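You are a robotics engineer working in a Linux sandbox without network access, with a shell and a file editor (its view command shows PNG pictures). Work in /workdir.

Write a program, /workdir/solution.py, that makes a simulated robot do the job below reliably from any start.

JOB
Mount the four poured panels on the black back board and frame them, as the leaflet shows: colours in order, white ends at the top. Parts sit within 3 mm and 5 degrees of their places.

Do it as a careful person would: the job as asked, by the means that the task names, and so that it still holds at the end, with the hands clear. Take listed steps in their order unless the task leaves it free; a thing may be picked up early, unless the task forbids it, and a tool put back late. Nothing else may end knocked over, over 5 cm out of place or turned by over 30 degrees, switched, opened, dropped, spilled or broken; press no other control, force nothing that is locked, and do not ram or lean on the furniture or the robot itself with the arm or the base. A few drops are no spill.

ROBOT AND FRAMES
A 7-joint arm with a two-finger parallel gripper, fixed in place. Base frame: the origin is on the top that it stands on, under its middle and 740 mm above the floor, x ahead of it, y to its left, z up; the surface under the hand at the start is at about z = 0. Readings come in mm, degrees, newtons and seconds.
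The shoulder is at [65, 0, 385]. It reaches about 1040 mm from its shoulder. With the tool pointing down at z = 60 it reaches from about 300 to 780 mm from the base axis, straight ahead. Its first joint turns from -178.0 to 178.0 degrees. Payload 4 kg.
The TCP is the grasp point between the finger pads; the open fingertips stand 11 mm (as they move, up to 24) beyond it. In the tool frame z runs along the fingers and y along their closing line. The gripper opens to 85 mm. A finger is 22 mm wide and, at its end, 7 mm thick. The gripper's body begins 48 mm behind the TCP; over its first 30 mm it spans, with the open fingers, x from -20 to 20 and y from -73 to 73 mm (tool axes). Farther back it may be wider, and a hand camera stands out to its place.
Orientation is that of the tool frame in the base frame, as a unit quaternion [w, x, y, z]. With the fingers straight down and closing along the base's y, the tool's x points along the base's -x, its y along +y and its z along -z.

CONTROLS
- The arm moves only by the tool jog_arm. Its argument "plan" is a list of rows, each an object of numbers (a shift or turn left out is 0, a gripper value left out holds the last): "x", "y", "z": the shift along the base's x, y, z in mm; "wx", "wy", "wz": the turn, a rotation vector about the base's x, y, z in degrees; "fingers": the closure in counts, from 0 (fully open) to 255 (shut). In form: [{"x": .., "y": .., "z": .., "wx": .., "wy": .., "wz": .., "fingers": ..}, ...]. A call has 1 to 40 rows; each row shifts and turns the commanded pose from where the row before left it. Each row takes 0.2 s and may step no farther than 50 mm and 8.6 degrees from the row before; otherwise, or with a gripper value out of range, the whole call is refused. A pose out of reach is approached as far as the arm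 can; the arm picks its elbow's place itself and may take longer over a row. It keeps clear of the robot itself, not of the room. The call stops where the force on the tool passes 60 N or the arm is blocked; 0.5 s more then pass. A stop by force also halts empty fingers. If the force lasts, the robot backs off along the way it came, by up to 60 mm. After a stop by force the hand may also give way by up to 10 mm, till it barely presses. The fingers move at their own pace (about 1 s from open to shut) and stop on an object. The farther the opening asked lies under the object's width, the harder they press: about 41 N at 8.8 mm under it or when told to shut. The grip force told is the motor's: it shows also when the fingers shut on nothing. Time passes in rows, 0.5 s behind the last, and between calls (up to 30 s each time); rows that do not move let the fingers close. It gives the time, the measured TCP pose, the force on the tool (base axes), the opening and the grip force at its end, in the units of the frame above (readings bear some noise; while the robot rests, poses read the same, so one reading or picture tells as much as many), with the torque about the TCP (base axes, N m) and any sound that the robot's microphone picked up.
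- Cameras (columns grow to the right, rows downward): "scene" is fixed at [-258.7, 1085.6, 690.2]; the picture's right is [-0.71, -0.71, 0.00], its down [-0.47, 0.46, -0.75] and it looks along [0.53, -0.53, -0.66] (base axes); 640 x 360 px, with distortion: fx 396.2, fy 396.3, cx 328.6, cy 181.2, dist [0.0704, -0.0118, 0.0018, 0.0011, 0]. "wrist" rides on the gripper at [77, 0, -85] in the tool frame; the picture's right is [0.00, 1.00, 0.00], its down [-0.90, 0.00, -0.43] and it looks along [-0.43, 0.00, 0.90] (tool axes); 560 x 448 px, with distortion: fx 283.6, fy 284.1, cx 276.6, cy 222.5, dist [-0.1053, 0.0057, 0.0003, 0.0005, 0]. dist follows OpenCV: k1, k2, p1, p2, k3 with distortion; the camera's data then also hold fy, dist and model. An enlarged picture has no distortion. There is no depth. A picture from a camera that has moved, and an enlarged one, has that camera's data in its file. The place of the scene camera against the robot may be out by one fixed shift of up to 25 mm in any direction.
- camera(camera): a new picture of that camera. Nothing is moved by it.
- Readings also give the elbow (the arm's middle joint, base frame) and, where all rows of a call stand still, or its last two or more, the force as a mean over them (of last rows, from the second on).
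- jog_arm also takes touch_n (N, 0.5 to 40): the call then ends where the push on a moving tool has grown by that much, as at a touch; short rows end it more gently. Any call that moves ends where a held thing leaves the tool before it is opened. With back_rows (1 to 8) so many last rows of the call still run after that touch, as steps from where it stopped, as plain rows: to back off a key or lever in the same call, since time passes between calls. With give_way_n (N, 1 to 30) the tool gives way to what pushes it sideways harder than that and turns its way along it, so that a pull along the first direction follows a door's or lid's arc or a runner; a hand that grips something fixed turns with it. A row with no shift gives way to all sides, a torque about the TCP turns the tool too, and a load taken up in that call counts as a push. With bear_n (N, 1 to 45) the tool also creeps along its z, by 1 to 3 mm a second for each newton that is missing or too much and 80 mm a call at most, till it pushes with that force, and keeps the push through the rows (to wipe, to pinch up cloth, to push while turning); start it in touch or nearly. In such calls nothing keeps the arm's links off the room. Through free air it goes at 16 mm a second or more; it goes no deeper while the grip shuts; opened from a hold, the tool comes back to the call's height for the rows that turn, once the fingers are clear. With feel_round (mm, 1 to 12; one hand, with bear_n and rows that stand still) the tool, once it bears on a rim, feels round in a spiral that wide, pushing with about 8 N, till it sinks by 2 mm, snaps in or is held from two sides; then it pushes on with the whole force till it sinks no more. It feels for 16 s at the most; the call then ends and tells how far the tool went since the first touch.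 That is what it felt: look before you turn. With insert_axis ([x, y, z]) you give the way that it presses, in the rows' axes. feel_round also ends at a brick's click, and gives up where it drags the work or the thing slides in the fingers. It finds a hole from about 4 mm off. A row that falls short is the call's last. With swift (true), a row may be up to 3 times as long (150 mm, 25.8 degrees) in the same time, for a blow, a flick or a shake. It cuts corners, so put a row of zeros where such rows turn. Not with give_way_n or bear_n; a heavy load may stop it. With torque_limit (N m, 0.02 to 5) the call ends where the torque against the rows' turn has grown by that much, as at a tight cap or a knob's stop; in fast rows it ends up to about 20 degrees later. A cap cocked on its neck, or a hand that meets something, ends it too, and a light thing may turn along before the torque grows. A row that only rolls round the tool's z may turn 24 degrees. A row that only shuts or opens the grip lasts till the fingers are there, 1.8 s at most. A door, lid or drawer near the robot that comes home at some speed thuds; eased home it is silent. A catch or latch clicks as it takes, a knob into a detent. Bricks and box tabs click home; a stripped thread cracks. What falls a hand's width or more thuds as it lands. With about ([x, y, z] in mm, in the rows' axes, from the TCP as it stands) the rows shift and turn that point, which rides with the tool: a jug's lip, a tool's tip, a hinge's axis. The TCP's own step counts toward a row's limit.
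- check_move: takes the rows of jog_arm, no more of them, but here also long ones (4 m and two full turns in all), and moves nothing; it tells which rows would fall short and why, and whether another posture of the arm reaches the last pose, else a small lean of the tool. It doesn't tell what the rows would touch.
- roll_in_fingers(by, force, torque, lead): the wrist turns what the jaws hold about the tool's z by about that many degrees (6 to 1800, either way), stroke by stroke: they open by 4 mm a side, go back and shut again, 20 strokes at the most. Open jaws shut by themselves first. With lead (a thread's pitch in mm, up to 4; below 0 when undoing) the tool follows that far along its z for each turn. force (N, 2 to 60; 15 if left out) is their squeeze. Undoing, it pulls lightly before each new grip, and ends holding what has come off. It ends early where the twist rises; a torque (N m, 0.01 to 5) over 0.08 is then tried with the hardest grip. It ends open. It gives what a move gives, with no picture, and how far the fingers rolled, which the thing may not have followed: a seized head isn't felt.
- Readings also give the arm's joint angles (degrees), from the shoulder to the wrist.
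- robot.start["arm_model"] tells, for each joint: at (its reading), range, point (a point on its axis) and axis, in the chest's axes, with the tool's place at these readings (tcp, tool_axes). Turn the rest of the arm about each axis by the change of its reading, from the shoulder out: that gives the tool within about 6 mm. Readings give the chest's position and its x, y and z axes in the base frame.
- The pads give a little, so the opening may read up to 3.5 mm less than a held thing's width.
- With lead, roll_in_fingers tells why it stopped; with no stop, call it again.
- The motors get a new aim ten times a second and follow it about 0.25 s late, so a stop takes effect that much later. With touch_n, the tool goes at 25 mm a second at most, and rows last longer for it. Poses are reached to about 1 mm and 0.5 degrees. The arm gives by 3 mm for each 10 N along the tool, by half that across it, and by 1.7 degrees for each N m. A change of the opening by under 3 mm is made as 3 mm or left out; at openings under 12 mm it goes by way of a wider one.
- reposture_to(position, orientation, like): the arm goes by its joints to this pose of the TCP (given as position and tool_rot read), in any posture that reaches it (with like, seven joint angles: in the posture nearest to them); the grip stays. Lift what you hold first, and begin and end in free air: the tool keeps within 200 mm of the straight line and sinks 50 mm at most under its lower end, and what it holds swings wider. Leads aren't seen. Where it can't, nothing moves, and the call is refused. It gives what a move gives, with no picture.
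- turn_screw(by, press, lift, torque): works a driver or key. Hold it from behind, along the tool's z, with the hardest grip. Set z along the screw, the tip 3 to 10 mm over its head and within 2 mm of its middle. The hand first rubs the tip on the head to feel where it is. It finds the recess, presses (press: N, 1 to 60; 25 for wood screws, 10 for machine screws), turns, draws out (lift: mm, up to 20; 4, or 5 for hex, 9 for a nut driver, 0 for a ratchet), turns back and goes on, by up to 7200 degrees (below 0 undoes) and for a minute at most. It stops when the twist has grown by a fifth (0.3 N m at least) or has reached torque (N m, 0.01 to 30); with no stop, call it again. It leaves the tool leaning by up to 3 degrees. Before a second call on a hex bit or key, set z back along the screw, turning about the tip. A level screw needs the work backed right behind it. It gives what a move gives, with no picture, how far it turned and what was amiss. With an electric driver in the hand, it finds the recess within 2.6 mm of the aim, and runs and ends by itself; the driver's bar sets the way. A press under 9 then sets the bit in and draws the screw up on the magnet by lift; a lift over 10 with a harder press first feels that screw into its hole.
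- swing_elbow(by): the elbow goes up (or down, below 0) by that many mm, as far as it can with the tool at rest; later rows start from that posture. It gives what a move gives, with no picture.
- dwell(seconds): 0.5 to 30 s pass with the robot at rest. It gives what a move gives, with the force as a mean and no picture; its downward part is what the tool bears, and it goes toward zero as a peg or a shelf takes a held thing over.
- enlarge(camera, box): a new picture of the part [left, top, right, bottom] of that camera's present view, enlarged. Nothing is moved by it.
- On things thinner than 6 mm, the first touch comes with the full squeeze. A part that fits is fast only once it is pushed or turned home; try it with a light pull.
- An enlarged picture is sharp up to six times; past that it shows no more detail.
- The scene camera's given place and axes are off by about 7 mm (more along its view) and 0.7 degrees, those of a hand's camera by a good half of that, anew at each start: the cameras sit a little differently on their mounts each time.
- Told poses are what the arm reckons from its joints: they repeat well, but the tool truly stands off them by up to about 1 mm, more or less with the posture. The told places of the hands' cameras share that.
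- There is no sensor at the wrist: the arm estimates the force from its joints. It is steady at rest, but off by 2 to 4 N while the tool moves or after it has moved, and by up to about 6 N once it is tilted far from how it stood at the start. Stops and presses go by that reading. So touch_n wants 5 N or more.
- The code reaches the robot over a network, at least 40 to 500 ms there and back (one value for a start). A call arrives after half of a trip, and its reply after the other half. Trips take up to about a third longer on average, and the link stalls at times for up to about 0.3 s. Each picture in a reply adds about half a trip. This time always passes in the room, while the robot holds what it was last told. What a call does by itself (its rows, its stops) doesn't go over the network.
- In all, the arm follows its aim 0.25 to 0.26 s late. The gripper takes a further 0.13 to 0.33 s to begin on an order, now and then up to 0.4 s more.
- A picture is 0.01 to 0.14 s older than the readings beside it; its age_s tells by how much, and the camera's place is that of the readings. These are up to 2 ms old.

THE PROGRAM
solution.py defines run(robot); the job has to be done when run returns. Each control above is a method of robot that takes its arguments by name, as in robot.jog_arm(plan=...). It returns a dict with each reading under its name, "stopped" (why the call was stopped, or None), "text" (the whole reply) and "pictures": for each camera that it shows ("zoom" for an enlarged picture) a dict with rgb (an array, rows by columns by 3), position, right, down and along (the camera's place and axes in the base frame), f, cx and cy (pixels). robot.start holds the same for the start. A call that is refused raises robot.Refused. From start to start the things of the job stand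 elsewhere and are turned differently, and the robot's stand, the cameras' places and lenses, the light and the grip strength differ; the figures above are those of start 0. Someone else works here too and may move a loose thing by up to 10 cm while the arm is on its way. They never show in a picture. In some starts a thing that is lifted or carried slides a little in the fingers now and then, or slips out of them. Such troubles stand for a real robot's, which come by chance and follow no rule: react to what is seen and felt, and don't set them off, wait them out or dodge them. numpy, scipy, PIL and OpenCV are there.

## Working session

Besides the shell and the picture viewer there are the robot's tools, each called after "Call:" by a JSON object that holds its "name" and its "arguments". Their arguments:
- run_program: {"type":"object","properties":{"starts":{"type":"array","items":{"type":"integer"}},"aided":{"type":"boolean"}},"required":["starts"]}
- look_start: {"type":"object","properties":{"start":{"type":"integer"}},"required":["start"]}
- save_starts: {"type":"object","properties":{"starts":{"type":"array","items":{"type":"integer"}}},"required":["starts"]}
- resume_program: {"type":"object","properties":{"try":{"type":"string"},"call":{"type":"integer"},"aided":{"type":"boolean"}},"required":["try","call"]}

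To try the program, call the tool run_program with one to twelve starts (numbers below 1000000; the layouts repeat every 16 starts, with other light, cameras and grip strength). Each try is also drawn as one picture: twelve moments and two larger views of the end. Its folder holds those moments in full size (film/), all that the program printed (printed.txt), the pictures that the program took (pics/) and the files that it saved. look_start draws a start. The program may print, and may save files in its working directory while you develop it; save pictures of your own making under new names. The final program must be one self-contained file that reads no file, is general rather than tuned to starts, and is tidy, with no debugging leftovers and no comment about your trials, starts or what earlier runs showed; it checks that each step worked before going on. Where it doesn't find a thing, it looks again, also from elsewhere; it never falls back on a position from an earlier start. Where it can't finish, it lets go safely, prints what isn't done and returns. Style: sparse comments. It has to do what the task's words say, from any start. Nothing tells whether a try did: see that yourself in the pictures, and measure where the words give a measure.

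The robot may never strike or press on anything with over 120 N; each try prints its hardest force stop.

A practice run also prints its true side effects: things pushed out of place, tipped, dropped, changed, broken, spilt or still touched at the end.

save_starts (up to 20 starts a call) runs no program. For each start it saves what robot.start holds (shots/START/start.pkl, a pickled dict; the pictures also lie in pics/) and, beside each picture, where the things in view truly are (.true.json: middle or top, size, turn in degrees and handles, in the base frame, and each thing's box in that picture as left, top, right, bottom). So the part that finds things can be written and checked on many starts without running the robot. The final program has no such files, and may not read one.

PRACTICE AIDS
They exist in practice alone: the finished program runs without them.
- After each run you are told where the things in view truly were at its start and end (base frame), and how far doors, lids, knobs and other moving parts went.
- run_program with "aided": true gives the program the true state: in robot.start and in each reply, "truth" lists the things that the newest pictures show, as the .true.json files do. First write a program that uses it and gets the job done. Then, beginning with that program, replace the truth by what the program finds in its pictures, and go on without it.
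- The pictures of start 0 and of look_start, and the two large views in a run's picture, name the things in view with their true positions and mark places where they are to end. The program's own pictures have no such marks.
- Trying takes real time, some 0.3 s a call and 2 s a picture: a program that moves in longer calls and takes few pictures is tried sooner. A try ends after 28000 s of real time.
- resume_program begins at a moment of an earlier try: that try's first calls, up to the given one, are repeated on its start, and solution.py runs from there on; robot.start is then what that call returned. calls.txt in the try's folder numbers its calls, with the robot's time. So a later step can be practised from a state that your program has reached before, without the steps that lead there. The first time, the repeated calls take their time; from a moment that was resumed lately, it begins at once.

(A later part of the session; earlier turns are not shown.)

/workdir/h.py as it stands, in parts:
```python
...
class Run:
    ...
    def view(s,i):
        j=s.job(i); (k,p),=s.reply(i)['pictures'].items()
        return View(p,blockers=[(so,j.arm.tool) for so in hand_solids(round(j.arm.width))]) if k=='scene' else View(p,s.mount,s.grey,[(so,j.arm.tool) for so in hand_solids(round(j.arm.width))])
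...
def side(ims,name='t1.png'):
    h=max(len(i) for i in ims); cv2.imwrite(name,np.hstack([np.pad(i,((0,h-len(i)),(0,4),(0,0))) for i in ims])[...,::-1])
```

```bash
cd /workdir && cat dev.py dev_tip.py h.py lay.py sm.sh; ls runs
```

```text
# ---- dev only
import pickle, traceback, time as _time
np.set_printoptions(precision=2, suppress=True, linewidth=200)
_LOG = None
def log(*a):
    def f(x):
        if isinstance(x, (float, np.floating)): return '%.2f' % x
        if isinstance(x, (list, tuple)): return '(' + ', '.join(f(y) for y in x) + ')'
        return str(x)
    print(*[f(x) for x in a], file=_LOG, flush=True)
class _Rec:
    def __init__(s, robot):
        s._r = robot; s.start = robot.start; s.Refused = robot.Refused; s.calls = [('start', {}, s._strip(robot.start))]; s.t = _time.process_time()
    def _strip(s, r):
        r = dict(r); r.pop('text', None)
        if r.get('pictures'): r['pictures'] = {k: dict(p, rgb=cv2.imencode('.png', np.asarray(p['rgb']))[1]) for k, p in r['pictures'].items()}
        return r
    def __getattr__(s, name):
        def call(**k):
            r = getattr(s._r, name)(**k); s.calls.append((name, k, s._strip(r)))
            if 'position' in r and name != 'check_move':
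                extra = {a: b for a, b in r.items() if a not in ('stopped', 'text', 'clock', 'position', 'tool_rot', 'force', 'ft_torque', 'width', 'grasp_force', 'joint angles', 'elbow', "joints allow a turn about the tool's z of", 'chest position', 'chest axes', 'truth', 'pictures', 'mean force')}
                log('   #%d' % (len(s.calls) - 1), name[:3], len(k.get('plan', [])), {a: b for a, b in k.items() if a != 'plan'} or '', 't', r['clock'], str(r['position']), 'F', str(r['force']), 'w', r['width'], r['grasp_force'], 'J', str([int(x) for x in r['joint angles']]), 'Ez', int(r['elbow'][2]), (r['stopped'] or '')[:90], extra or '')
            else: log('   #%d' % (len(s.calls) - 1), name, k.get('box', k.get('camera')))
            return r
        return call
_run = run
def run(robot):
    global _LOG
    _LOG = open('log.txt', 'w'); rec = _Rec(robot)
    try: _run(rec)
    except Exception:
        log(traceback.format_exc()); print(traceback.format_exc()[-600:])
    finally:
        log('cpu', _time.process_time() - rec.t); pickle.dump(rec.calls, open('rec.pkl', 'wb'))

# ---- dev test: tip a rail over, then mount it
def _work(self):
    self.keep_trying(lambda: self.get_bearings() or True, 2)
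    for tray in sorted(self.trays, key=lambda T: self.arm.bearing(T[:3, 3])):
        self.keep_trying(lambda: self.survey(tray[:3, 3]) or True, 2)
    def tip(kind):
        part, view = self.find(kind)
        opts = []
        fake = part.pose @ pose(roll=-90) if kind in COLOURS else part.pose
        for cost, hold, opening in self.grasps(part, 'turn over'):
            tool = part.pose @ hold
            if self.margin(tool) > 0 and self.clearance(apply(tool, hand_skin(round(opening)))) > 1.5:
                with suppress(Trouble):
                    opts.append((cost + (0 if kind in COLOURS else self.tipping_spot(Part(kind, inv(hold)), part.pose)[0]) + abs(self.arm.roll(tool)) * .1, hold, opening))
        if not opts: return True
        _, hold, opening = min(opts, key=first)
        self.pick(part, view, Grasp(hold, opening, 'turn over'))
        if kind in COLOURS:
            tray = max(self.trays, key=lambda T: self.arm.bearing(T[:3, 3]))
            best = []
            for yaw, sgn in grid(range(0, 360, 15), [1, -1]):
                T = pose(*part.pose[:2, 3], 75, yaw, 0, 86 * sgn); tool = T @ inv(self.held.pose)
                b = self.arm.bearing(self.arm.wrist(tool) + self.arm.shoulder)
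                if self.margin(tool) > 0 and b < self.arm.bearing(tray[:3, 3]) - 8: best.append((abs(self.arm.bend(tool) - 75) + abs(self.arm.roll(tool)) * .2, tool))
            if not best: return True
            self.arm.lift(40); self.travel(shifted(min(best, key=first)[1], (0, 0, 30)))
            self.arm.lift(-50, 2.) if False else self.arm.glide(shifted(self.arm.tool, (0, 0, -62)), 3., touch_n=7)
            self.let_go(self.arm.width + 12, 40 * way_out(self.arm.tool))
        else:
            self.turn_over()
        return True
    for kind, slots in (('teal', SLOTS[:1]), ('long', SLOTS[4:6])):
        log('===== TIP', kind)
        self.keep_trying(lambda: tip(kind), 3)
        for slot in slots:
            log('=====', kind)
            with suppress(Trouble): self.keep_trying(lambda: self.fill(slot), 5)
Job.work = _work
import re,sys,pickle
exec(open('/workdir/solution.py').read())
_LOG=sys.stdout
class Run:
    def __init__(s,d):
        s.d='runs/'+d; s.calls=pickle.load(open(s.d+'/rec.pkl','rb')); s.log=open(s.d+'/log.txt').read()
        m=re.search(r'^board \[(.*?)\] (\S+) mount \[(.*?)\] grey \((.*?)\)',s.log,re.M)
        if m:
            f=lambda t:np.array([float(x) for x in t.replace(',',' ').split()])
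            s.board=pose(*f(m[1]),0,float(m[2])); s.mount=twist(f(m[3])); s.grey=tuple(f(m[4]))
        else: s.mount=np.eye(4); s.grey=(0,0)
    def reply(s,i):
        r=dict(s.calls[i][2])
        if r.get('pictures'): r['pictures']={k:dict(p,rgb=cv2.imdecode(p['rgb'],1)) for k,p in r['pictures'].items()}
        return r
    def job(s,i):
        class R: start=s.reply(0)
        j=Job(R); j.optics['wrist']=s.mount,s.grey; j.board=getattr(s,'board',None)
        j.arm.read([c[2] for c in s.calls[:i+1] if 'position' in c[2]][-1]); return j
    def view(s,i):
        j=s.job(i); (k,p),=s.reply(i)['pictures'].items()
        return View(p,blockers=[(so,j.arm.tool) for so in hand_solids(round(j.arm.width))]) if k=='scene' else View(p,s.mount,s.grey,[(so,j.arm.tool) for so in hand_solids(round(j.arm.width))])
def draw(view,models,s=2,crop=None,gain=1.):
    im=cv2.resize(np.clip(view.rgb*gain,0,255).astype(np.uint8),None,fx=s,fy=s,interpolation=cv2.INTER_CUBIC)
    for (model,T),c in zip(models,[(0,255,0),(255,0,0),(0,255,255),(255,0,255)]*5):
        if isinstance(model,Solid): model=solid_model(model)
        mid,half,w=model(view,T)
        for m,h in zip(mid,half):
            a,b=((view.project(apply(T,[m-h*.3,m+h*.3]))+.5)*s-.5)*16
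            cv2.line(im,tuple(a.astype(int)),tuple(b.astype(int)),c,1,cv2.LINE_AA,4)
    if crop: im=im[int(crop[1]*s):int(crop[3]*s),int(crop[0]*s):int(crop[2]*s)]
    return im
def side(ims,name='t1.png'):
    h=max(len(i) for i in ims); cv2.imwrite(name,np.hstack([np.pad(i,((0,h-len(i)),(0,4),(0,0))) for i in ims])[...,::-1])
from h import *
import h,json,glob,pickle,time
def layout(n):
    start=pickle.load(open(f'shots/{n}/start.pkl','rb'))
    th={}
    for f in glob.glob(f'shots/{n}/pics/*.true.json'):
        for t in json.load(open(f))['things']: th[(t['name'],*t['centre'])]=t
    class R: pass
    R.start=start; j=Job(R)
    for t in th.values():
        x,y,z=t['centre']; yaw=t.get('yaw',0); nm=t['name']
        if nm=='black back board': j.board=pose(x,y,0,yaw)
        elif nm in('panel board','rail board'): j.trays.append(pose(x,y,0,yaw+(90 if t['size'][0]<t['size'][1] else 0)))
        elif 'poured' in nm: j.loose.append(Part(nm.split()[0],pose(x,y,z,yaw+90)))
        elif 'oak rail' in nm: j.loose.append(Part(nm.split()[0],pose(x,y,z,yaw+180)))
        elif 'leaflet' in nm: j.leaflet=pose(x,y,0,yaw-90)@pose(85)
    scene=View(start['pictures']['scene'])
    if j.leaflet is None: j.watch_leaflet(scene)
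    if len(j.trays)<2: j.trays=spot_trays(scene,j.board[:2,3],560)
    ahead=j.board[:2,3]-scene.eye[:2]; ahead=ahead/norm(ahead)-j.leaflet[:2,0]
    if j.board[:2,1]@ahead<0: j.board=j.board@pose(yaw=180)
    return j
#!/bin/bash
# summary of runs: sm.sh 011
for d in runs/$1_*; do echo "== $d $(grep -c '^   #' $d/log.txt) calls; pushes $(grep -c '^push' $d/log.txt); sights $(grep -c '^miss' $d/log.txt); insp $(grep '^inspect' $d/log.txt | tail -8 | sed 's/.*error \([0-9.]*\).*/\1/' | tr '\n' ' ')"; awk '/^=====/{k=$2} /^TROUBLE|^grasp False|^set_down|Error|out of reach|heard|^roll_over|^push.*height ([4-9]|1[0-9])\./{print "   " k ": " substr($0,1,'${2:-130}')}' $d/log.txt | head -${3:-14}; done
002_start1
003_start3
004_start4
005_start4
006_start3
007_start4
008_start16
008_start17
008_start18
008_start19
008_start20
008_start22
008_start26
008_start27
009_start2
009_start6
009_start8
010_start2
011_start0
011_start1
011_start11
011_start3
011_start4
011_start5
011_start6
011_start8
012_start13
013_start10
013_start12
013_start13
013_start14
013_start15
013_start3
013_start7
013_start9
014_start10
014_start15
014_start3
014_start7
015_start12
015_start15
015_start2
015_start7
```

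```bash
cd /workdir && grep -n -v '^travel\|^stock\|^leaflet\|^tray\|^cal\|^locate' runs/015_start15/log.txt | awk '/TIP long/{p=1} p' | cut -c1-230 | sed -n 1,135p
```

```text
143:===== TIP long
145:   #71 jog 6  t 99.00 [380.1, 30.9, 269.8] F [1.0, -0.1, -1.0] w 85.30 0.00 J [-4, 13, -11, 120, 3, 47, -4] Ez 794  
146:   #72 camera wrist
148:   #73 enlarge (244, 0, 307, 259)
149:find long grade 0.78 [399.32  32.58  19.88] yaw -0.0 slope 0.0
150:holes ()
151:holes (-0.00)
152:spot cost 4 [534.41  25.93  21.78] -179.98 bend 77 roll -30 wrist [579.34 299.58 213.38]
153:spot cost 4 [538.67  25.93  21.78] -179.98 bend 68 roll -27 wrist [525.6  296.97 211.57]
155:   #74 jog 23  t 108.00 [353.8, 34.1, 128.3] F [0.1, -1.5, -0.1] w 85.30 0.10 J [-20, 38, -37, 133, 58, 26, 114] Ez 717  
156:   #75 jog 1  t 109.60 [353.8, 34.1, 128.4] F [0.1, -1.6, 0.0] w 30.70 0.00 J [-20, 38, -37, 133, 58, 26, 114] Ez 717  
157:   #76 camera wrist
158:hover [ 0.49 -0.04  0.47  0.   -0.02 -0.05] share 0.79
159:   #77 jog 4  t 111.30 [354.9, 32.1, 70.0] F [1.0, -0.4, -0.3] w 30.70 0.10 J [-7, 44, -18, 134, 82, 13, 92] Ez 684  
160:   #78 camera wrist
161:hover [-0.23  0.34  0.37  0.   -0.02  0.02] share 0.71
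162:   #79 jog 7 {'touch_n': 8} t 113.30 [353.5, 33.0, 44.7] F [1.0, -0.2, -0.2] w 30.70 0.00 J [-6, 49, -17, 134, 100, 13, 74] Ez 659  
163:at grasp [0.58 0.07 0.07 0.23 0.25 0.22]
164:   #80 camera wrist
165:hover [-0.18  0.14  0.39  0.   -0.01  0.03] share 0.70
166:   #81 jog 1  t 114.80 [353.4, 33.0, 44.9] F [1.2, -0.2, 0.4] w 15.90 25.50 J [-6, 49, -17, 134, 100, 13, 74] Ez 659  
167:   #82 jog 5  t 116.30 [353.7, 32.8, 76.2] F [0.6, -0.9, -1.5] w 15.90 25.90 J [-9, 44, -21, 134, 76, 15, 97] Ez 687  
168:   #83 camera wrist
169:hold 0.77 SLID 0.69 [-0.39  0.73  3.09  0.   -3.2  -0.05] from first [-0.39  0.73  3.09  0.   -3.2  -0.05]
170:spot cost 4 [535.34  25.93  21.78] -179.98 bend 74 roll -29 wrist [560.74 299.13 212.18]
172:   #84 jog 24  t 122.30 [580.0, 26.0, 79.0] F [0.2, -0.5, -0.8] w 15.90 25.50 J [4, 51, 1, 95, -1, 30, -1] Ez 648  
174:   #85 jog 9  t 124.60 [579.1, 46.2, 69.6] F [-0.5, 0.6, 0.2] w 15.90 26.10 J [48, 77, 36, 72, 13, 62, -38] Ez 468  
175:   #86 camera wrist
176:hold 0.79 SLID 0.73 [ 1.41 -0.59  7.87 -0.03 -3.29  0.39] from first [ 1.41 -0.59  7.87 -0.03 -3.29  0.39]
177:   #87 jog 4  t 126.50 [578.7, 46.0, 41.8] F [-0.9, 0.2, -0.1] w 15.90 25.90 J [47, 81, 35, 70, 13, 61, -39] Ez 446  
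178:   #88 jog 6 {'touch_n': 6} t 128.30 [578.7, 45.6, 36.0] F [-0.7, 0.1, 4.9] w 16.50 25.60 J [47, 81, 35, 69, 13, 62, -39] Ez 440  
179:   #89 jog 1  t 130.20 [578.6, 45.7, 35.9] F [-0.8, 0.4, 0.7] w 25.20 0.10 J [47, 81, 34, 69, 13, 62, -39] Ez 440  
180:   #90 jog 12  t 133.20 [576.1, 86.1, 34.8] F [0.0, -0.5, -0.6] w 25.20 0.00 J [49, 82, 34, 64, 12, 67, -40] Ez 434  
181:   #91 jog 4  t 134.60 [576.2, 85.8, 109.9] F [-1.2, 0.0, -1.3] w 25.20 0.00 J [50, 74, 35, 69, 14, 69, -37] Ez 494  
182:===== long
183:   #92 jog 1  t 136.30 [576.2, 85.7, 109.7] F [-1.2, 0.0, -1.2] w 85.30 0.00 J [50, 74, 35, 69, 14, 69, -37] Ez 494  
185:   #93 jog 10  t 138.90 [380.8, -70.4, 269.9] F [0.1, -0.4, 0.8] w 85.30 0.10 J [7, 13, 24, 120, -7, 47, 9] Ez 793  
186:   #94 camera wrist
188:   #95 enlarge (225, 0, 314, 259)
189:find long grade 0.80 [399.31 -75.62  19.69] yaw -0.0 slope 0.0
190:holes ()
191:holes (0.00)
192:   #96 camera scene
194:grasp mount (0.00, 35.00, 0.00, 0.00, 0.00, 3.00) opening 30.80 cost 19 slack 109 roll 11 margin 109
196:   #97 jog 5  t 144.30 [434.4, -76.5, 121.5] F [0.8, 0.6, -0.1] w 85.30 0.10 J [-3, 37, 11, 119, -17, 24, 28] Ez 717  
197:   #98 jog 1  t 145.80 [434.4, -76.4, 121.3] F [0.7, 0.5, -0.2] w 30.70 0.10 J [-3, 37, 11, 119, -17, 24, 28] Ez 717  
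198:   #99 camera wrist
199:hover [0.36 0.34 0.61 0.   0.02 0.01] share 0.82
200:   #100 jog 4  t 147.30 [434.6, -75.0, 62.0] F [0.8, -0.4, 0.7] w 30.70 0.00 J [-6, 46, 7, 119, -19, 15, 29] Ez 675  
201:   #101 camera wrist
202:hover [ 0.39  0.3   0.75 -0.    0.02 -0.03] share 0.78
203:   #102 jog 7 {'touch_n': 8} t 149.30 [434.6, -75.8, 37.1] F [0.6, -0.5, 0.2] w 30.70 0.00 J [-7, 50, 5, 119, -19, 11, 30] Ez 655  
204:at grasp [-0.1   0.44 -0.12 -0.12 -0.11 -0.05]
205:   #103 camera wrist
206:hover [ 0.39  0.05  0.96 -0.    0.   -0.  ] share 0.79
207:   #104 jog 1  t 150.80 [434.7, -75.8, 37.3] F [0.7, -0.5, 0.3] w 15.90 26.00 J [-7, 50, 5, 119, -19, 11, 30] Ez 655  
208:   #105 jog 6  t 152.60 [435.7, -75.9, 84.8] F [0.5, -0.7, -1.6] w 15.90 26.00 J [-4, 43, 9, 119, -20, 19, 31] Ez 692  
209:   #106 camera wrist
210:hold 0.85 steady [-0.05  0.74 -0.03 -0.   -0.    0.01] from first [-0.05  0.74 -0.03 -0.   -0.    0.01]
212:   #107 jog 24  t 158.10 [358.9, 170.4, 83.9] F [0.8, -0.8, -0.9] w 15.90 26.10 J [16, 43, -17, 125, 45, 17, 105] Ez 692  
213:   #108 camera wrist
214:hold 0.93 steady [ 0.89 -1.38  0.13  0.   -0.01  0.11] from first [ 0.84 -0.65  0.1   0.   -0.01  0.12]
215:fit_board [ 0.58  0.4   0.45  0.03  0.08 -0.03] share 0.96
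216:   #109 jog 2  t 159.10 [359.3, 190.4, 84.8] F [1.5, -0.1, -0.1] w 0.00 21.10 J [18, 43, -19, 124, 44, 18, 104] Ez 690 stopped in row 2: the held thing left the tool; the commanded pose is now the measured one {'stopped in row
217:TROUBLE stopped in row 2: the held thing left the tool; the commanded pose is now the measured one
218:   #110 jog 1  t 159.80 [359.3, 190.3, 84.7] F [1.5, -0.2, 0.0] w 0.00 21.10 J [17, 43, -19, 124, 44, 18, 104] Ez 690  
219:   #111 jog 1  t 160.60 [359.3, 190.3, 84.8] F [1.5, -0.1, 0.1] w 0.00 20.90 J [17, 43, -19, 124, 44, 18, 104] Ez 690  
220:   #112 jog 1  t 161.70 [359.3, 190.3, 84.8] F [1.4, -0.2, 0.0] w 13.90 0.10 J [17, 43, -19, 124, 44, 18, 104] Ez 690  
221:   #113 jog 2  t 162.70 [359.3, 190.6, 110.2] F [0.5, -0.3, -0.8] w 13.90 0.00 J [14, 40, -24, 123, 41, 23, 107] Ez 704  
222:   #114 jog 1  t 164.40 [359.3, 190.6, 110.0] F [0.5, -0.3, -0.7] w 85.30 0.00 J [14, 40, -24, 123, 41, 23, 107] Ez 704  
224:   #115 jog 20  t 169.00 [376.6, 180.8, 318.9] F [0.9, -0.3, -0.5] w 85.30 0.00 J [27, 13, -2, 108, 0, 58, 0] Ez 793  
225:   #116 camera wrist
227:   #117 enlarge (243, 41, 373, 249)
228:find long grade 0.72 [394.85 145.93  -5.16] yaw -176.1 slope 101.3
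230:   #118 jog 8  t 174.90 [372.2, -7.0, 165.4] F [1.4, 0.5, 0.6] w 85.30 0.00 J [3, 26, 6, 129, -7, 24, 13] Ez 761  
231:   #119 camera wrist
232:   #120 enlarge (62, 0, 155, 280)
234:   #121 jog 9  t 177.60 [352.1, 294.6, 166.5] F [0.6, -0.4, -0.4] w 85.30 0.10 J [52, 34, 10, 111, -10, 35, -31] Ez 732  
235:   #122 camera wrist
236:   #123 enlarge (392, 0, 486, 282)
237:holes (-0.01)
238:holes ()
239:   #124 camera scene
241:spot cost 30 [ 258.83 -103.59   22.29] 15.02 bend 41 roll 134 wrist [193.52 189.97 160.39]
242:TROUBLE no grasp reaches the part
244:   #125 jog 6  t 184.70 [376.7, 137.3, 244.5] F [2.0, 0.3, -1.3] w 85.30 0.10 J [30, 18, 8, 119, -3, 42, 4] Ez 785  
245:   #126 camera wrist
247:   #127 enlarge (216, 1, 341, 258)
248:find long grade 0.65 [395.99 147.63  10.42] yaw 3.9 slope 113.7
250:   #128 jog 5  t 190.70 [373.9, -4.1, 181.4] F [0.9, -0.1, -0.2] w 85.30 0.10 J [8, 23, 12, 129, -10, 28, 16] Ez 769  
251:   #129 camera wrist
252:   #130 enlarge (67, 0, 158, 274)
254:   #131 jog 9  t 193.40 [352.8, 295.2, 181.6] F [1.0, 0.6, 0.7] w 85.30 0.10 J [55, 32, 15, 110, -12, 38, -29] Ez 739  
255:   #132 camera wrist
256:   #133 enlarge (391, 0, 481, 276)
257:holes (-0.02)
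258:holes ()
259:   #134 camera scene
261:spot cost 30 [ 258.83 -103.59   22.29] -164.98 bend 41 roll 134 wrist [193.52 189.97 160.39]
262:grasp turn over (0.00, 45.00, 10.00, 0.00, 0.00, 7.90) opening 37.00 cost 55 slack 178 roll 143 margin 109
264:   #135 jog 27  t 200.20 [353.4, 185.7, 106.5] F [-0.2, 0.5, 0.4] w 85.30 0.00 J [22, 54, -31, 101, 38, 62, 106] Ez 633  
265:   #136 jog 1  t 201.80 [353.4, 185.7, 106.5] F [-0.2, 0.4, 0.2] w 37.10 0.10 J [22, 54, -31, 101, 38, 62, 106] Ez 633  
266:   #137 camera wrist
267:hover [ 1.35 -0.97  0.36 -0.01  0.46  1.26] share 0.77
268:   #138 jog 4  t 203.20 [352.4, 164.6, 55.9] F [-0.4, -0.2, 1.1] w 37.10 0.00 J [23, 58, -26, 105, 43, 54, 101] Ez 605  
269:   #139 camera wrist
270:hover [ 1.97 -0.32  0.1  -0.06  0.47  1.36] share 0.80
271:   #140 jog 6 {'touch_n': 8} t 205.10 [352.0, 154.6, 34.3] F [0.5, 1.2, 1.1] w 37.10 0.10 J [22, 60, -25, 106, 46, 51, 101] Ez 592  
272:at grasp [ 0.59 -0.26  0.45 -0.2   0.06 -0.2 ]
273:   #141 camera wrist
274:hover [ 1.56 -1.04  0.38  0.14  0.47  1.32] share 0.82
275:   #142 jog 1  t 206.50 [352.2, 154.8, 34.4] F [0.5, 1.3, 1.0] w 22.00 25.90 J [22, 60, -25, 106, 46, 50, 101] Ez 592  
276:   #143 jog 6  t 208.30 [352.2, 154.5, 76.7] F [-0.6, -0.2, -0.8] w 22.00 25.80 J [20, 55, -28, 107, 43, 55, 103] Ez 624  
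277:   #144 camera wrist
278:hold 0.79 steady [ 0.66  0.07 -0.47 -0.02  0.36  0.01] from first [ 0.66  0.07 -0.47 -0.02  0.36  0.01]
279:spot cost 31 [ 259.05 -103.53   22.29] -164.98 bend 41 roll 134 wrist [193.36 189.07 160.33]
281:TROUBLE there is no way past the leaflet
282:   #145 jog 1  t 209.90 [352.2, 154.4, 76.7] F [-0.6, -0.2, -0.7] w 22.00 25.80 J [20, 55, -28, 107, 43, 55, 103] Ez 625  
283:   #146 jog 2  t 210.80 [352.2, 154.5, 77.7] F [-0.3, -0.2, -0.1] w 22.00 26.20 J [20, 55, -28, 107, 43, 55, 103] Ez 626  
284:spot cost 23 [373.31 559.69  16.9 ] 156.46 bend 55 roll 97 wrist [384.52 554.49 346.8 ]
286:   #147 jog 17  t 215.10 [336.8, 575.9, 77.7] F [1.2, -0.4, 0.0] w 22.00 26.30 J [46, 70, -33, 58, 25, 59, 83] Ez 531  
287:   #148 camera wrist
288:hold 0.79 steady [ 0.18  0.03  0.62 -0.   -0.06 -0.  ] from first [ 0.84  0.1   0.14 -0.02  0.3   0.  ]
289:   #149 jog 3  t 216.80 [336.6, 575.5, 62.1] F [0.6, -0.4, 0.4] w 22.00 26.40 J [46, 71, -33, 57, 25, 58, 84] Ez 522  
290:   #150 jog 18 {'touch_n': 6} t 220.10 [336.5, 575.6, 41.8] F [0.8, -0.2, 0.1] w 22.00 26.00 J [46, 73, -32, 57, 26, 56, 84] Ez 509 stopped in row 14: the force on the tool changed by as much as was asked; the commanded po {'s
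291:   #151 jog 1  t 221.30 [336.6, 575.6, 41.8] F [0.8, -0.2, 0.4] w 36.50 0.00 J [46, 73, -32, 57, 26, 56, 84] Ez 509  
292:   #152 jog 3  t 222.40 [336.5, 575.3, 110.5] F [0.7, 0.2, -0.6] w 36.50 0.00 J [46, 67, -34, 57, 24, 62, 83] Ez 550  
293:   #153 jog 1  t 224.00 [336.4, 575.3, 110.2] F [0.8, 0.2, -0.6] w 85.30 0.00 J [46, 67, -34, 57, 24, 62, 83] Ez 550  
295:   #154 jog 22  t 229.00 [512.9, 31.4, 270.1] F [0.7, -0.2, 0.1] w 85.30 0.00 J [7, 27, 6, 97, -3, 55, 3] Ez 758  
296:   #155 camera wrist
298:   #156 enlarge (254, 0, 305, 262)
299:find long grade 0.48 [517.18  30.33  16.74] yaw 1.9 slope 90.0
301:   #157 jog 15  t 235.80 [364.3, 543.0, 266.6] F [-0.4, -0.4, 0.3] w 85.30 0.00 J [56, 50, -9, 55, 7, 75, -4] Ez 656  
302:   #158 camera wrist
304:   #159 enlarge (141, 109, 396, 175)
```

```bash
cd /workdir && grep -n -v '^travel\|^stock\|^leaflet\|^tray\|^cal\|^locate' runs/015_start15/log.txt | awk '/TIP long/{p=1} p' | cut -c1-200 | sed -n 136,215p
```

```text
305:find long grade 0.67 [374.75 559.23  16.86] yaw 157.0 slope 89.9
307:   #160 jog 12  t 243.10 [286.3, 434.3, 189.3] F [1.0, 0.3, -0.4] w 85.30 0.10 J [68, 38, 10, 95, -9, 46, -77] Ez 715  
308:   #161 camera wrist
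309:   #162 enlarge (66, 0, 161, 269)
311:   #163 jog 8  t 245.40 [379.0, 667.1, 218.7] F [2.1, 0.1, 1.1] w 85.30 0.00 J [69, 58, 11, 47, -10, 60, -83] Ez 601  
312:   #164 camera wrist
313:   #165 enlarge (387, 0, 479, 275)
314:holes ()
315:holes (-0.02)
316:   #166 camera scene
318:spot cost 42 [ 258.83 -103.59   22.29] -164.98 bend 41 roll 134 wrist [193.52 189.97 160.39]
319:spot cost 16 [534.4   65.93  22.29] -179.98 bend 93 roll -35 wrist [579.32 369.27 161.71]
320:spot cost 18 [531.85  93.19  22.29] -164.98 bend 95 roll -31 wrist [553.46 410.06 160.39]
321:spot cost 16 [538.63  65.93  22.29] -179.98 bend 83 roll -32 wrist [525.58 366.38 160.39]
322:grasp turn over (180.00, 45.00, 0.00, 0.00, 0.00, 7.90) opening 37.00 cost 20 slack 54 roll -80 margin 54
324:   #167 jog 6  t 248.00 [416.2, 541.1, 127.6] F [-0.3, -0.7, 0.4] w 85.30 0.10 J [60, 61, 9, 56, -9, 62, -74] Ez 583  
325:   #168 jog 1  t 249.60 [416.2, 541.3, 127.6] F [-0.4, -0.6, 0.3] w 36.80 0.10 J [60, 61, 9, 56, -9, 62, -74] Ez 583  
326:   #169 camera wrist
327:hover [-0.01 -0.55 -0.86  0.    0.06 -0.03] share 0.71
328:   #170 jog 4  t 251.00 [415.8, 542.3, 66.5] F [0.6, 0.2, -0.3] w 36.80 0.20 J [60, 66, 9, 57, -10, 56, -73] Ez 549  
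329:   #171 camera wrist
330:hover [-0.16  0.3  -0.54 -0.    0.07 -0.05] share 0.71
331:   #172 jog 7 {'touch_n': 8} t 253.10 [416.3, 543.0, 40.5] F [1.5, 0.3, 0.8] w 36.80 0.10 J [60, 69, 9, 56, -10, 54, -73] Ez 532  
332:at grasp [-0.59 -0.77  0.36  0.04 -0.07 -0.1 ]
333:   #173 camera wrist
334:hover [-0.19  0.73 -0.42 -0.    0.06 -0.04] share 0.72
335:   #174 jog 1  t 254.50 [416.4, 543.1, 40.7] F [1.6, 0.5, 1.0] w 22.00 25.70 J [60, 69, 9, 56, -10, 54, -73] Ez 532  
336:   #175 jog 5  t 256.10 [416.5, 542.7, 73.8] F [0.4, -1.0, 0.0] w 22.00 25.60 J [60, 66, 9, 56, -10, 57, -73] Ez 552  
337:   #176 camera wrist
338:hold 0.75 steady [ 0.21 -0.29 -0.23 -0.   -0.31  0.03] from first [ 0.21 -0.29 -0.23 -0.   -0.31  0.03]
339:spot cost 16 [534.74  65.93  22.29] -179.98 bend 93 roll -36 wrist [579.87 369.03 162.12]
341:   #177 jog 20  t 261.20 [580.1, 65.6, 76.5] F [0.6, -0.2, -0.5] w 22.00 25.50 J [5, 53, -2, 90, 2, 36, -9] Ez 636  
343:   #178 jog 10  t 263.80 [578.8, 88.4, 67.5] F [-0.6, 1.3, -0.5] w 22.00 25.40 J [46, 86, 29, 51, 20, 85, -42] Ez 404  
344:   #179 camera wrist
345:hold 0.72 SLID 0.60 [-0.81 -2.81 -0.45 -0.02  0.71  0.59] from first [-0.59 -3.1  -0.68 -0.02  0.41  0.61]
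346:   #180 jog 4  t 265.70 [579.0, 89.0, 39.7] F [-0.8, 0.5, -0.1] w 22.00 26.30 J [45, 90, 29, 48, 20, 85, -43] Ez 379  
347:   #181 jog 6 {'touch_n': 6} t 267.40 [579.2, 88.2, 33.0] F [-0.1, -0.3, 3.2] w 22.00 26.40 J [45, 91, 29, 47, 20, 86, -43] Ez 372  
348:   #182 jog 1  t 268.90 [578.9, 88.5, 32.4] F [-0.6, -0.3, 1.1] w 30.40 0.00 J [45, 91, 29, 47, 19, 85, -44] Ez 373  
349:   #183 jog 11  t 271.60 [579.4, 128.4, 33.1] F [-0.6, -0.1, 0.1] w 30.40 0.00 J [46, 94, 28, 37, 19, 93, -43] Ez 352  
350:   #184 jog 4  t 273.00 [579.0, 127.9, 110.2] F [-1.3, 1.3, -0.2] w 30.40 0.10 J [48, 84, 29, 47, 20, 92, -40] Ez 423  
351:   #185 jog 1  t 274.80 [579.1, 128.2, 109.4] F [-1.4, 1.5, 0.2] w 85.30 0.10 J [48, 84, 29, 47, 20, 92, -40] Ez 422  
353:   #186 jog 11  t 277.50 [516.1, 66.6, 274.1] F [0.3, 0.8, -0.7] w 85.30 0.10 J [12, 27, 6, 95, -3, 56, 3] Ez 755  
354:   #187 camera wrist
356:   #188 enlarge (257, 1, 331, 261)
357:find long grade 0.70 [531.39  52.57  10.3 ] yaw -178.0 slope 90.9
359:   #189 jog 6  t 283.10 [503.9, -98.5, 180.8] F [0.8, 0.4, 0.3] w 85.30 0.20 J [-8, 36, 7, 102, -6, 42, 20] Ez 725  
360:   #190 camera wrist
361:   #191 enlarge (50, 0, 161, 271)
363:   #192 jog 9  t 285.60 [494.1, 201.8, 181.6] F [1.1, -0.2, 0.3] w 85.30 0.10 J [30, 38, 9, 97, -7, 44, -15] Ez 715  
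364:   #193 camera wrist
365:   #194 enlarge (385, 0, 497, 272)
366:holes (0.00)
367:holes (0.02)
368:   #195 camera scene
370:spot cost 0 [534.41  45.93  22.29] 0.02 bend 91 roll -34 wrist [579.33 349.27 161.71]
371:spot cost 4 [531.85  73.19  22.29] 15.02 bend 92 roll -30 wrist [553.47 390.06 160.39]
372:spot cost 1 [538.63  65.93  22.29] 0.02 bend 83 roll -32 wrist [525.58 366.38 160.39]
373:spot cost 31 [ 258.83 -103.59   22.29] 15.02 bend 41 roll 134 wrist [193.52 189.97 160.39]
374:grasp turn over (0.00, 45.00, 0.00, 0.00, 0.00, 7.90) opening 37.00 cost 1 slack 209 roll -5 margin 209
376:   #196 jog 6  t 288.40 [572.3, 55.2, 124.6] F [0.8, 0.4, 0.4] w 85.30 0.20 J [11, 44, 6, 99, -6, 29, 1] Ez 685  
377:   #197 jog 1  t 290.00 [572.2, 55.2, 124.7] F [0.9, 0.5, 0.4] w 36.80 0.10 J [11, 44, 6, 99, -6, 29, 1] Ez 685  
378:   #198 camera wrist
379:hover [ 1.95  1.36 -0.22 -0.58 -0.32 -2.57] share 0.81
380:   #199 jog 4  t 291.50 [577.0, 55.7, 64.3] F [0.8, -0.1, 0.7] w 36.80 0.00 J [10, 52, 6, 95, -7, 28, 0] Ez 640  
381:   #200 camera wrist
382:hover [ 1.84 -1.22  0.07  0.38 -0.21 -2.03] share 0.74
383:   #201 jog 7 {'touch_n': 8} t 293.50 [579.7, 53.8, 46.3] F [0.3, -0.8, 1.8] w 36.80 0.00 J [10, 54, 5, 96, -7, 25, 1] Ez 628 stopped in row 7: the force on the tool changed by as much as was aske
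384:TROUBLE the fingers met something
385:===== long
386:   #202 jog 3  t 294.60 [580.0, 53.8, 109.5] F [0.6, -0.5, 0.5] w 36.80 0.00 J [10, 47, 6, 96, -6, 32, 0] Ez 669  
387:   #203 jog 1  t 296.20 [580.0, 53.8, 109.5] F [0.8, -0.4, 0.5] w 85.30 0.10 J [10, 47, 6, 96, -6, 32, 0] Ez 669  
389:   #204 jog 6  t 298.00 [511.5, 50.2, 260.5] F [1.0, 0.8, 0.7] w 85.30 0.00 J [10, 28, 6, 97, -3, 54, 3] Ez 754  
390:   #205 camera wrist
392:   #206 enlarge (244, 0, 310, 254)
393:find long grade 0.71 [532.15  52.91   7.26] yaw 1.5 slope 89.2
395:   #207 jog 6  t 303.00 [503.8, -97.5, 178.0] F [-0.5, -0.8, 1.1] w 85.30 0.10 J [-8, 36, 6, 102, -6, 41, 19] Ez 723  
396:   #208 camera wrist
397:   #209 enlarge (54, 0, 160, 273)
399:   #210 jog 9  t 305.60 [495.2, 201.9, 178.0] F [0.5, -0.3, 0.0] w 84.70 0.00 J [30, 38, 7, 97, -6, 44, -17] Ez 714  
400:   #211 camera wrist
```

```bash
cd /workdir && cat > t.py <<'E'
from h import *
r=Run('015_start15')
ims=[cv2.resize(np.clip(r.view(i).rgb,0,255).astype(np.uint8),None,fx=1,fy=1) for i in (179,187,200)]
side(ims,'t1.png')
ims=[np.clip(r.view(i).rgb,0,255).astype(np.uint8) for i in (188,191,194,162,165)]
print([i.shape for i in ims])
side(ims,'t2.png')
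E
python3 t.py
```

```text
[(445, 560, 3), (445, 560, 3), (445, 560, 3), (445, 560, 3), (445, 560, 3)]
```

View /workdir/t1.png

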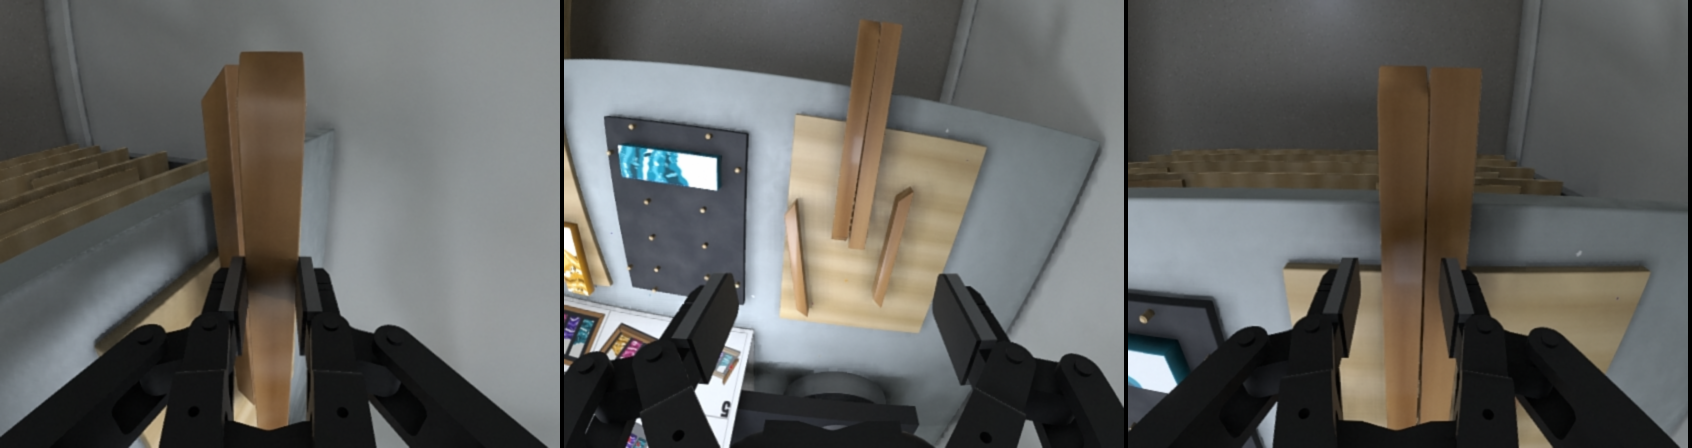

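View /workdir/t2.png

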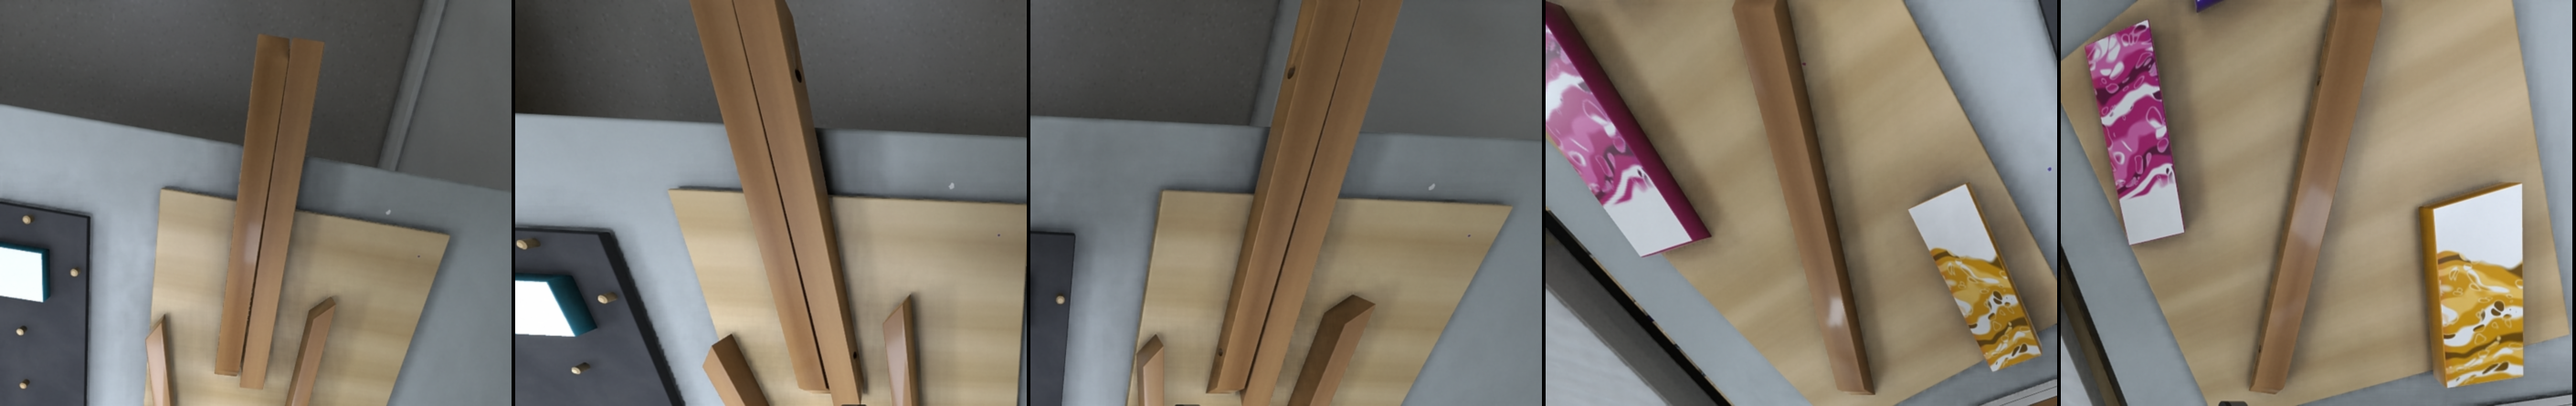

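```bash
cd /workdir && grep -n '^inspect' runs/015_start2/log.txt runs/015_start7/log.txt runs/015_start12/log.txt | cut -c1-200; grep -B14 '^inspect' runs/015_start2/log.txt | tail -22 | cut -c1-170; echo; grep -h '^inspect' runs/013_*/log.txt | awk '{print $2, $0}' | grep -E '^(long|short)' | sed 's/.*\[\(.*\)\] error.*/\1/' | awk '{printf "%s ", $4} END {print ""}'; grep -c 'held thing left' runs/01[1-5]*/log.txt
```

```text
runs/015_start2/log.txt:162:inspect teal [-0.15 -0.29  0.52 -0.73 -0.11 -0.08] error 0.8 (0.88, 0.88, 0.89, 0.88) colour 0.62
runs/015_start2/log.txt:322:inspect long [-0.44  0.1  -0.13  0.69 -0.12 -0.19] error 0.7 (0.90, 0.90, 0.91, 0.91) colour 0.89
runs/015_start2/log.txt:396:inspect long [-0.39  0.91  0.23  4.58 -0.12 -0.11] error 2.0 (0.93, 0.93, 0.93, 0.93) colour 0.86
runs/015_start7/log.txt:193:inspect teal [-0.42  0.57  1.05  0.31 -0.01 -0.03] error 1.3 (0.78, 0.78, 0.78, 0.78) colour 0.75
runs/015_start7/log.txt:358:inspect long [-0.17  0.28 -0.51  0.95 -0.11  0.05] error 0.8 (0.89, 0.89, 0.89, 0.89) colour 0.91
runs/015_start7/log.txt:416:inspect long [-0.07  1.    0.18  4.86 -0.08 -0.14] error 2.2 (0.91, 0.91, 0.91, 0.91) colour 0.89
runs/015_start12/log.txt:167:inspect teal [-0.06  0.24  0.32  1.59 -0.03  0.27] error 0.7 (0.94, 0.95, 0.94, 0.95) colour 0.92
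runs/015_start12/log.txt:280:inspect long [-0.42  0.33  0.18  0.44 -0.07  0.03] error 0.7 (0.94, 0.94, 0.94, 0.94) colour 0.95
runs/015_start12/log.txt:495:inspect long [-0.23  0.32  0.15 -0.3  -0.19 -0.05] error 0.5 (0.89, 0.89, 0.90, 0.90) colour 0.91
fit_board [ 0.42 -0.28 -0.02  0.02  0.1  -0.03] share 0.94
travel room 61 (0.00, 0.00, (0, 1))
   #164 jog 5  t 230.80 [363.0, 79.3, 194.3] F [1.0, -0.1, -1.5] w 84.70 0.10 J [-4, 23, -23, 127, 17, 31, -18] Ez 771  
   #165 camera wrist
fit_board [-0.46  0.18  0.14  0.03  0.05 -0.03] share 0.89
inspect long [-0.44  0.1  -0.13  0.69 -0.12 -0.19] error 0.7 (0.90, 0.90, 0.91, 0.91) colour 0.89
--
   #193 jog 2  t 266.50 [514.0, 228.0, 54.7] F [1.2, 0.1, -2.6] w 16.10 28.30 J [11, 61, -36, 95, 63, 47, 51] Ez 591  
   #194 jog 14 {'touch_n': 6} t 269.70 [513.9, 228.5, 41.2] F [1.0, -0.6, -2.0] w 16.10 28.20 J [11, 62, -35, 95, 64, 46, 50] Ez 582 stopped in row 13: the force on the t
push 6 height 0.6
   #195 jog 1  t 270.80 [513.9, 228.5, 41.1] F [2.3, -0.2, -2.8] w 22.30 0.00 J [11, 62, -35, 95, 64, 46, 50] Ez 581  
   #196 jog 3  t 272.00 [513.4, 228.1, 110.6] F [0.7, -1.8, -2.6] w 22.30 0.20 J [9, 55, -39, 95, 57, 52, 56] Ez 625  
   #197 jog 1  t 273.70 [513.3, 228.2, 110.3] F [0.9, -1.7, -2.7] w 85.20 0.00 J [9, 55, -39, 95, 57, 52, 56] Ez 625  
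travel room 229 (0.00, 0.00, (0, 1))
   #198 jog 17  t 277.70 [565.3, 147.8, 193.9] F [1.3, -0.3, -4.1] w 85.20 0.00 J [2, 44, -24, 85, 21, 54, -16] Ez 686  
   #199 camera wrist
fit_board [ 0.32 -1.62  0.19 -0.03  0.08 -0.09] share 0.92
travel room 150 (0.00, 0.00, (0, 1))
   #200 jog 5  t 279.40 [438.9, 149.8, 194.4] F [1.5, -0.7, -4.1] w 85.20 0.10 J [3, 32, -26, 110, 21, 40, -20] Ez 739  
   #201 camera wrist
fit_board [ 0.03 -0.11  0.5  -0.    0.03  0.04] share 0.89
inspect long [-0.39  0.91  0.23  4.58 -0.12 -0.11] error 2.0 (0.93, 0.93, 0.93, 0.93) colour 0.86

1.33 4.01 -0.48 0.82 0.87 0.41 0.42 0.78 0.45 0.04 0.91 -0.64 1.08 0.5 -0. 0.56 2.54 0.83 -0.01 0.84 0.54 1.69 0.75 0.19 -0.17 0.11 1.54 0.73 1.11 1.3 1.13 -0.38 0.92 3.57 -0.6 0.65 0.92 -0.09 0.32 0.58 1.2 4.52 -0.22 0.81 1.12 0.54 0.74 1.08 1.4 4.13 -0.16 0.96 1.48 0.44 0.63 0.75 
runs/011_start0/log.txt:4
runs/011_start1/log.txt:0
runs/011_start11/log.txt:0
runs/011_start3/log.txt:0
runs/011_start4/log.txt:0
runs/011_start5/log.txt:0
runs/011_start6/log.txt:4
runs/011_start8/log.txt:0
runs/013_start10/log.txt:0
runs/013_start12/log.txt:0
runs/013_start13/log.txt:0
runs/013_start14/log.txt:2
runs/013_start15/log.txt:2
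runs/013_start3/log.txt:0
runs/013_start7/log.txt:0
runs/013_start9/log.txt:2
runs/014_start10/log.txt:0
runs/014_start15/log.txt:4
runs/014_start3/log.txt:0
runs/014_start7/log.txt:0
runs/015_start12/log.txt:2
runs/015_start15/log.txt:4
runs/015_start2/log.txt:0
runs/015_start7/log.txt:0
```

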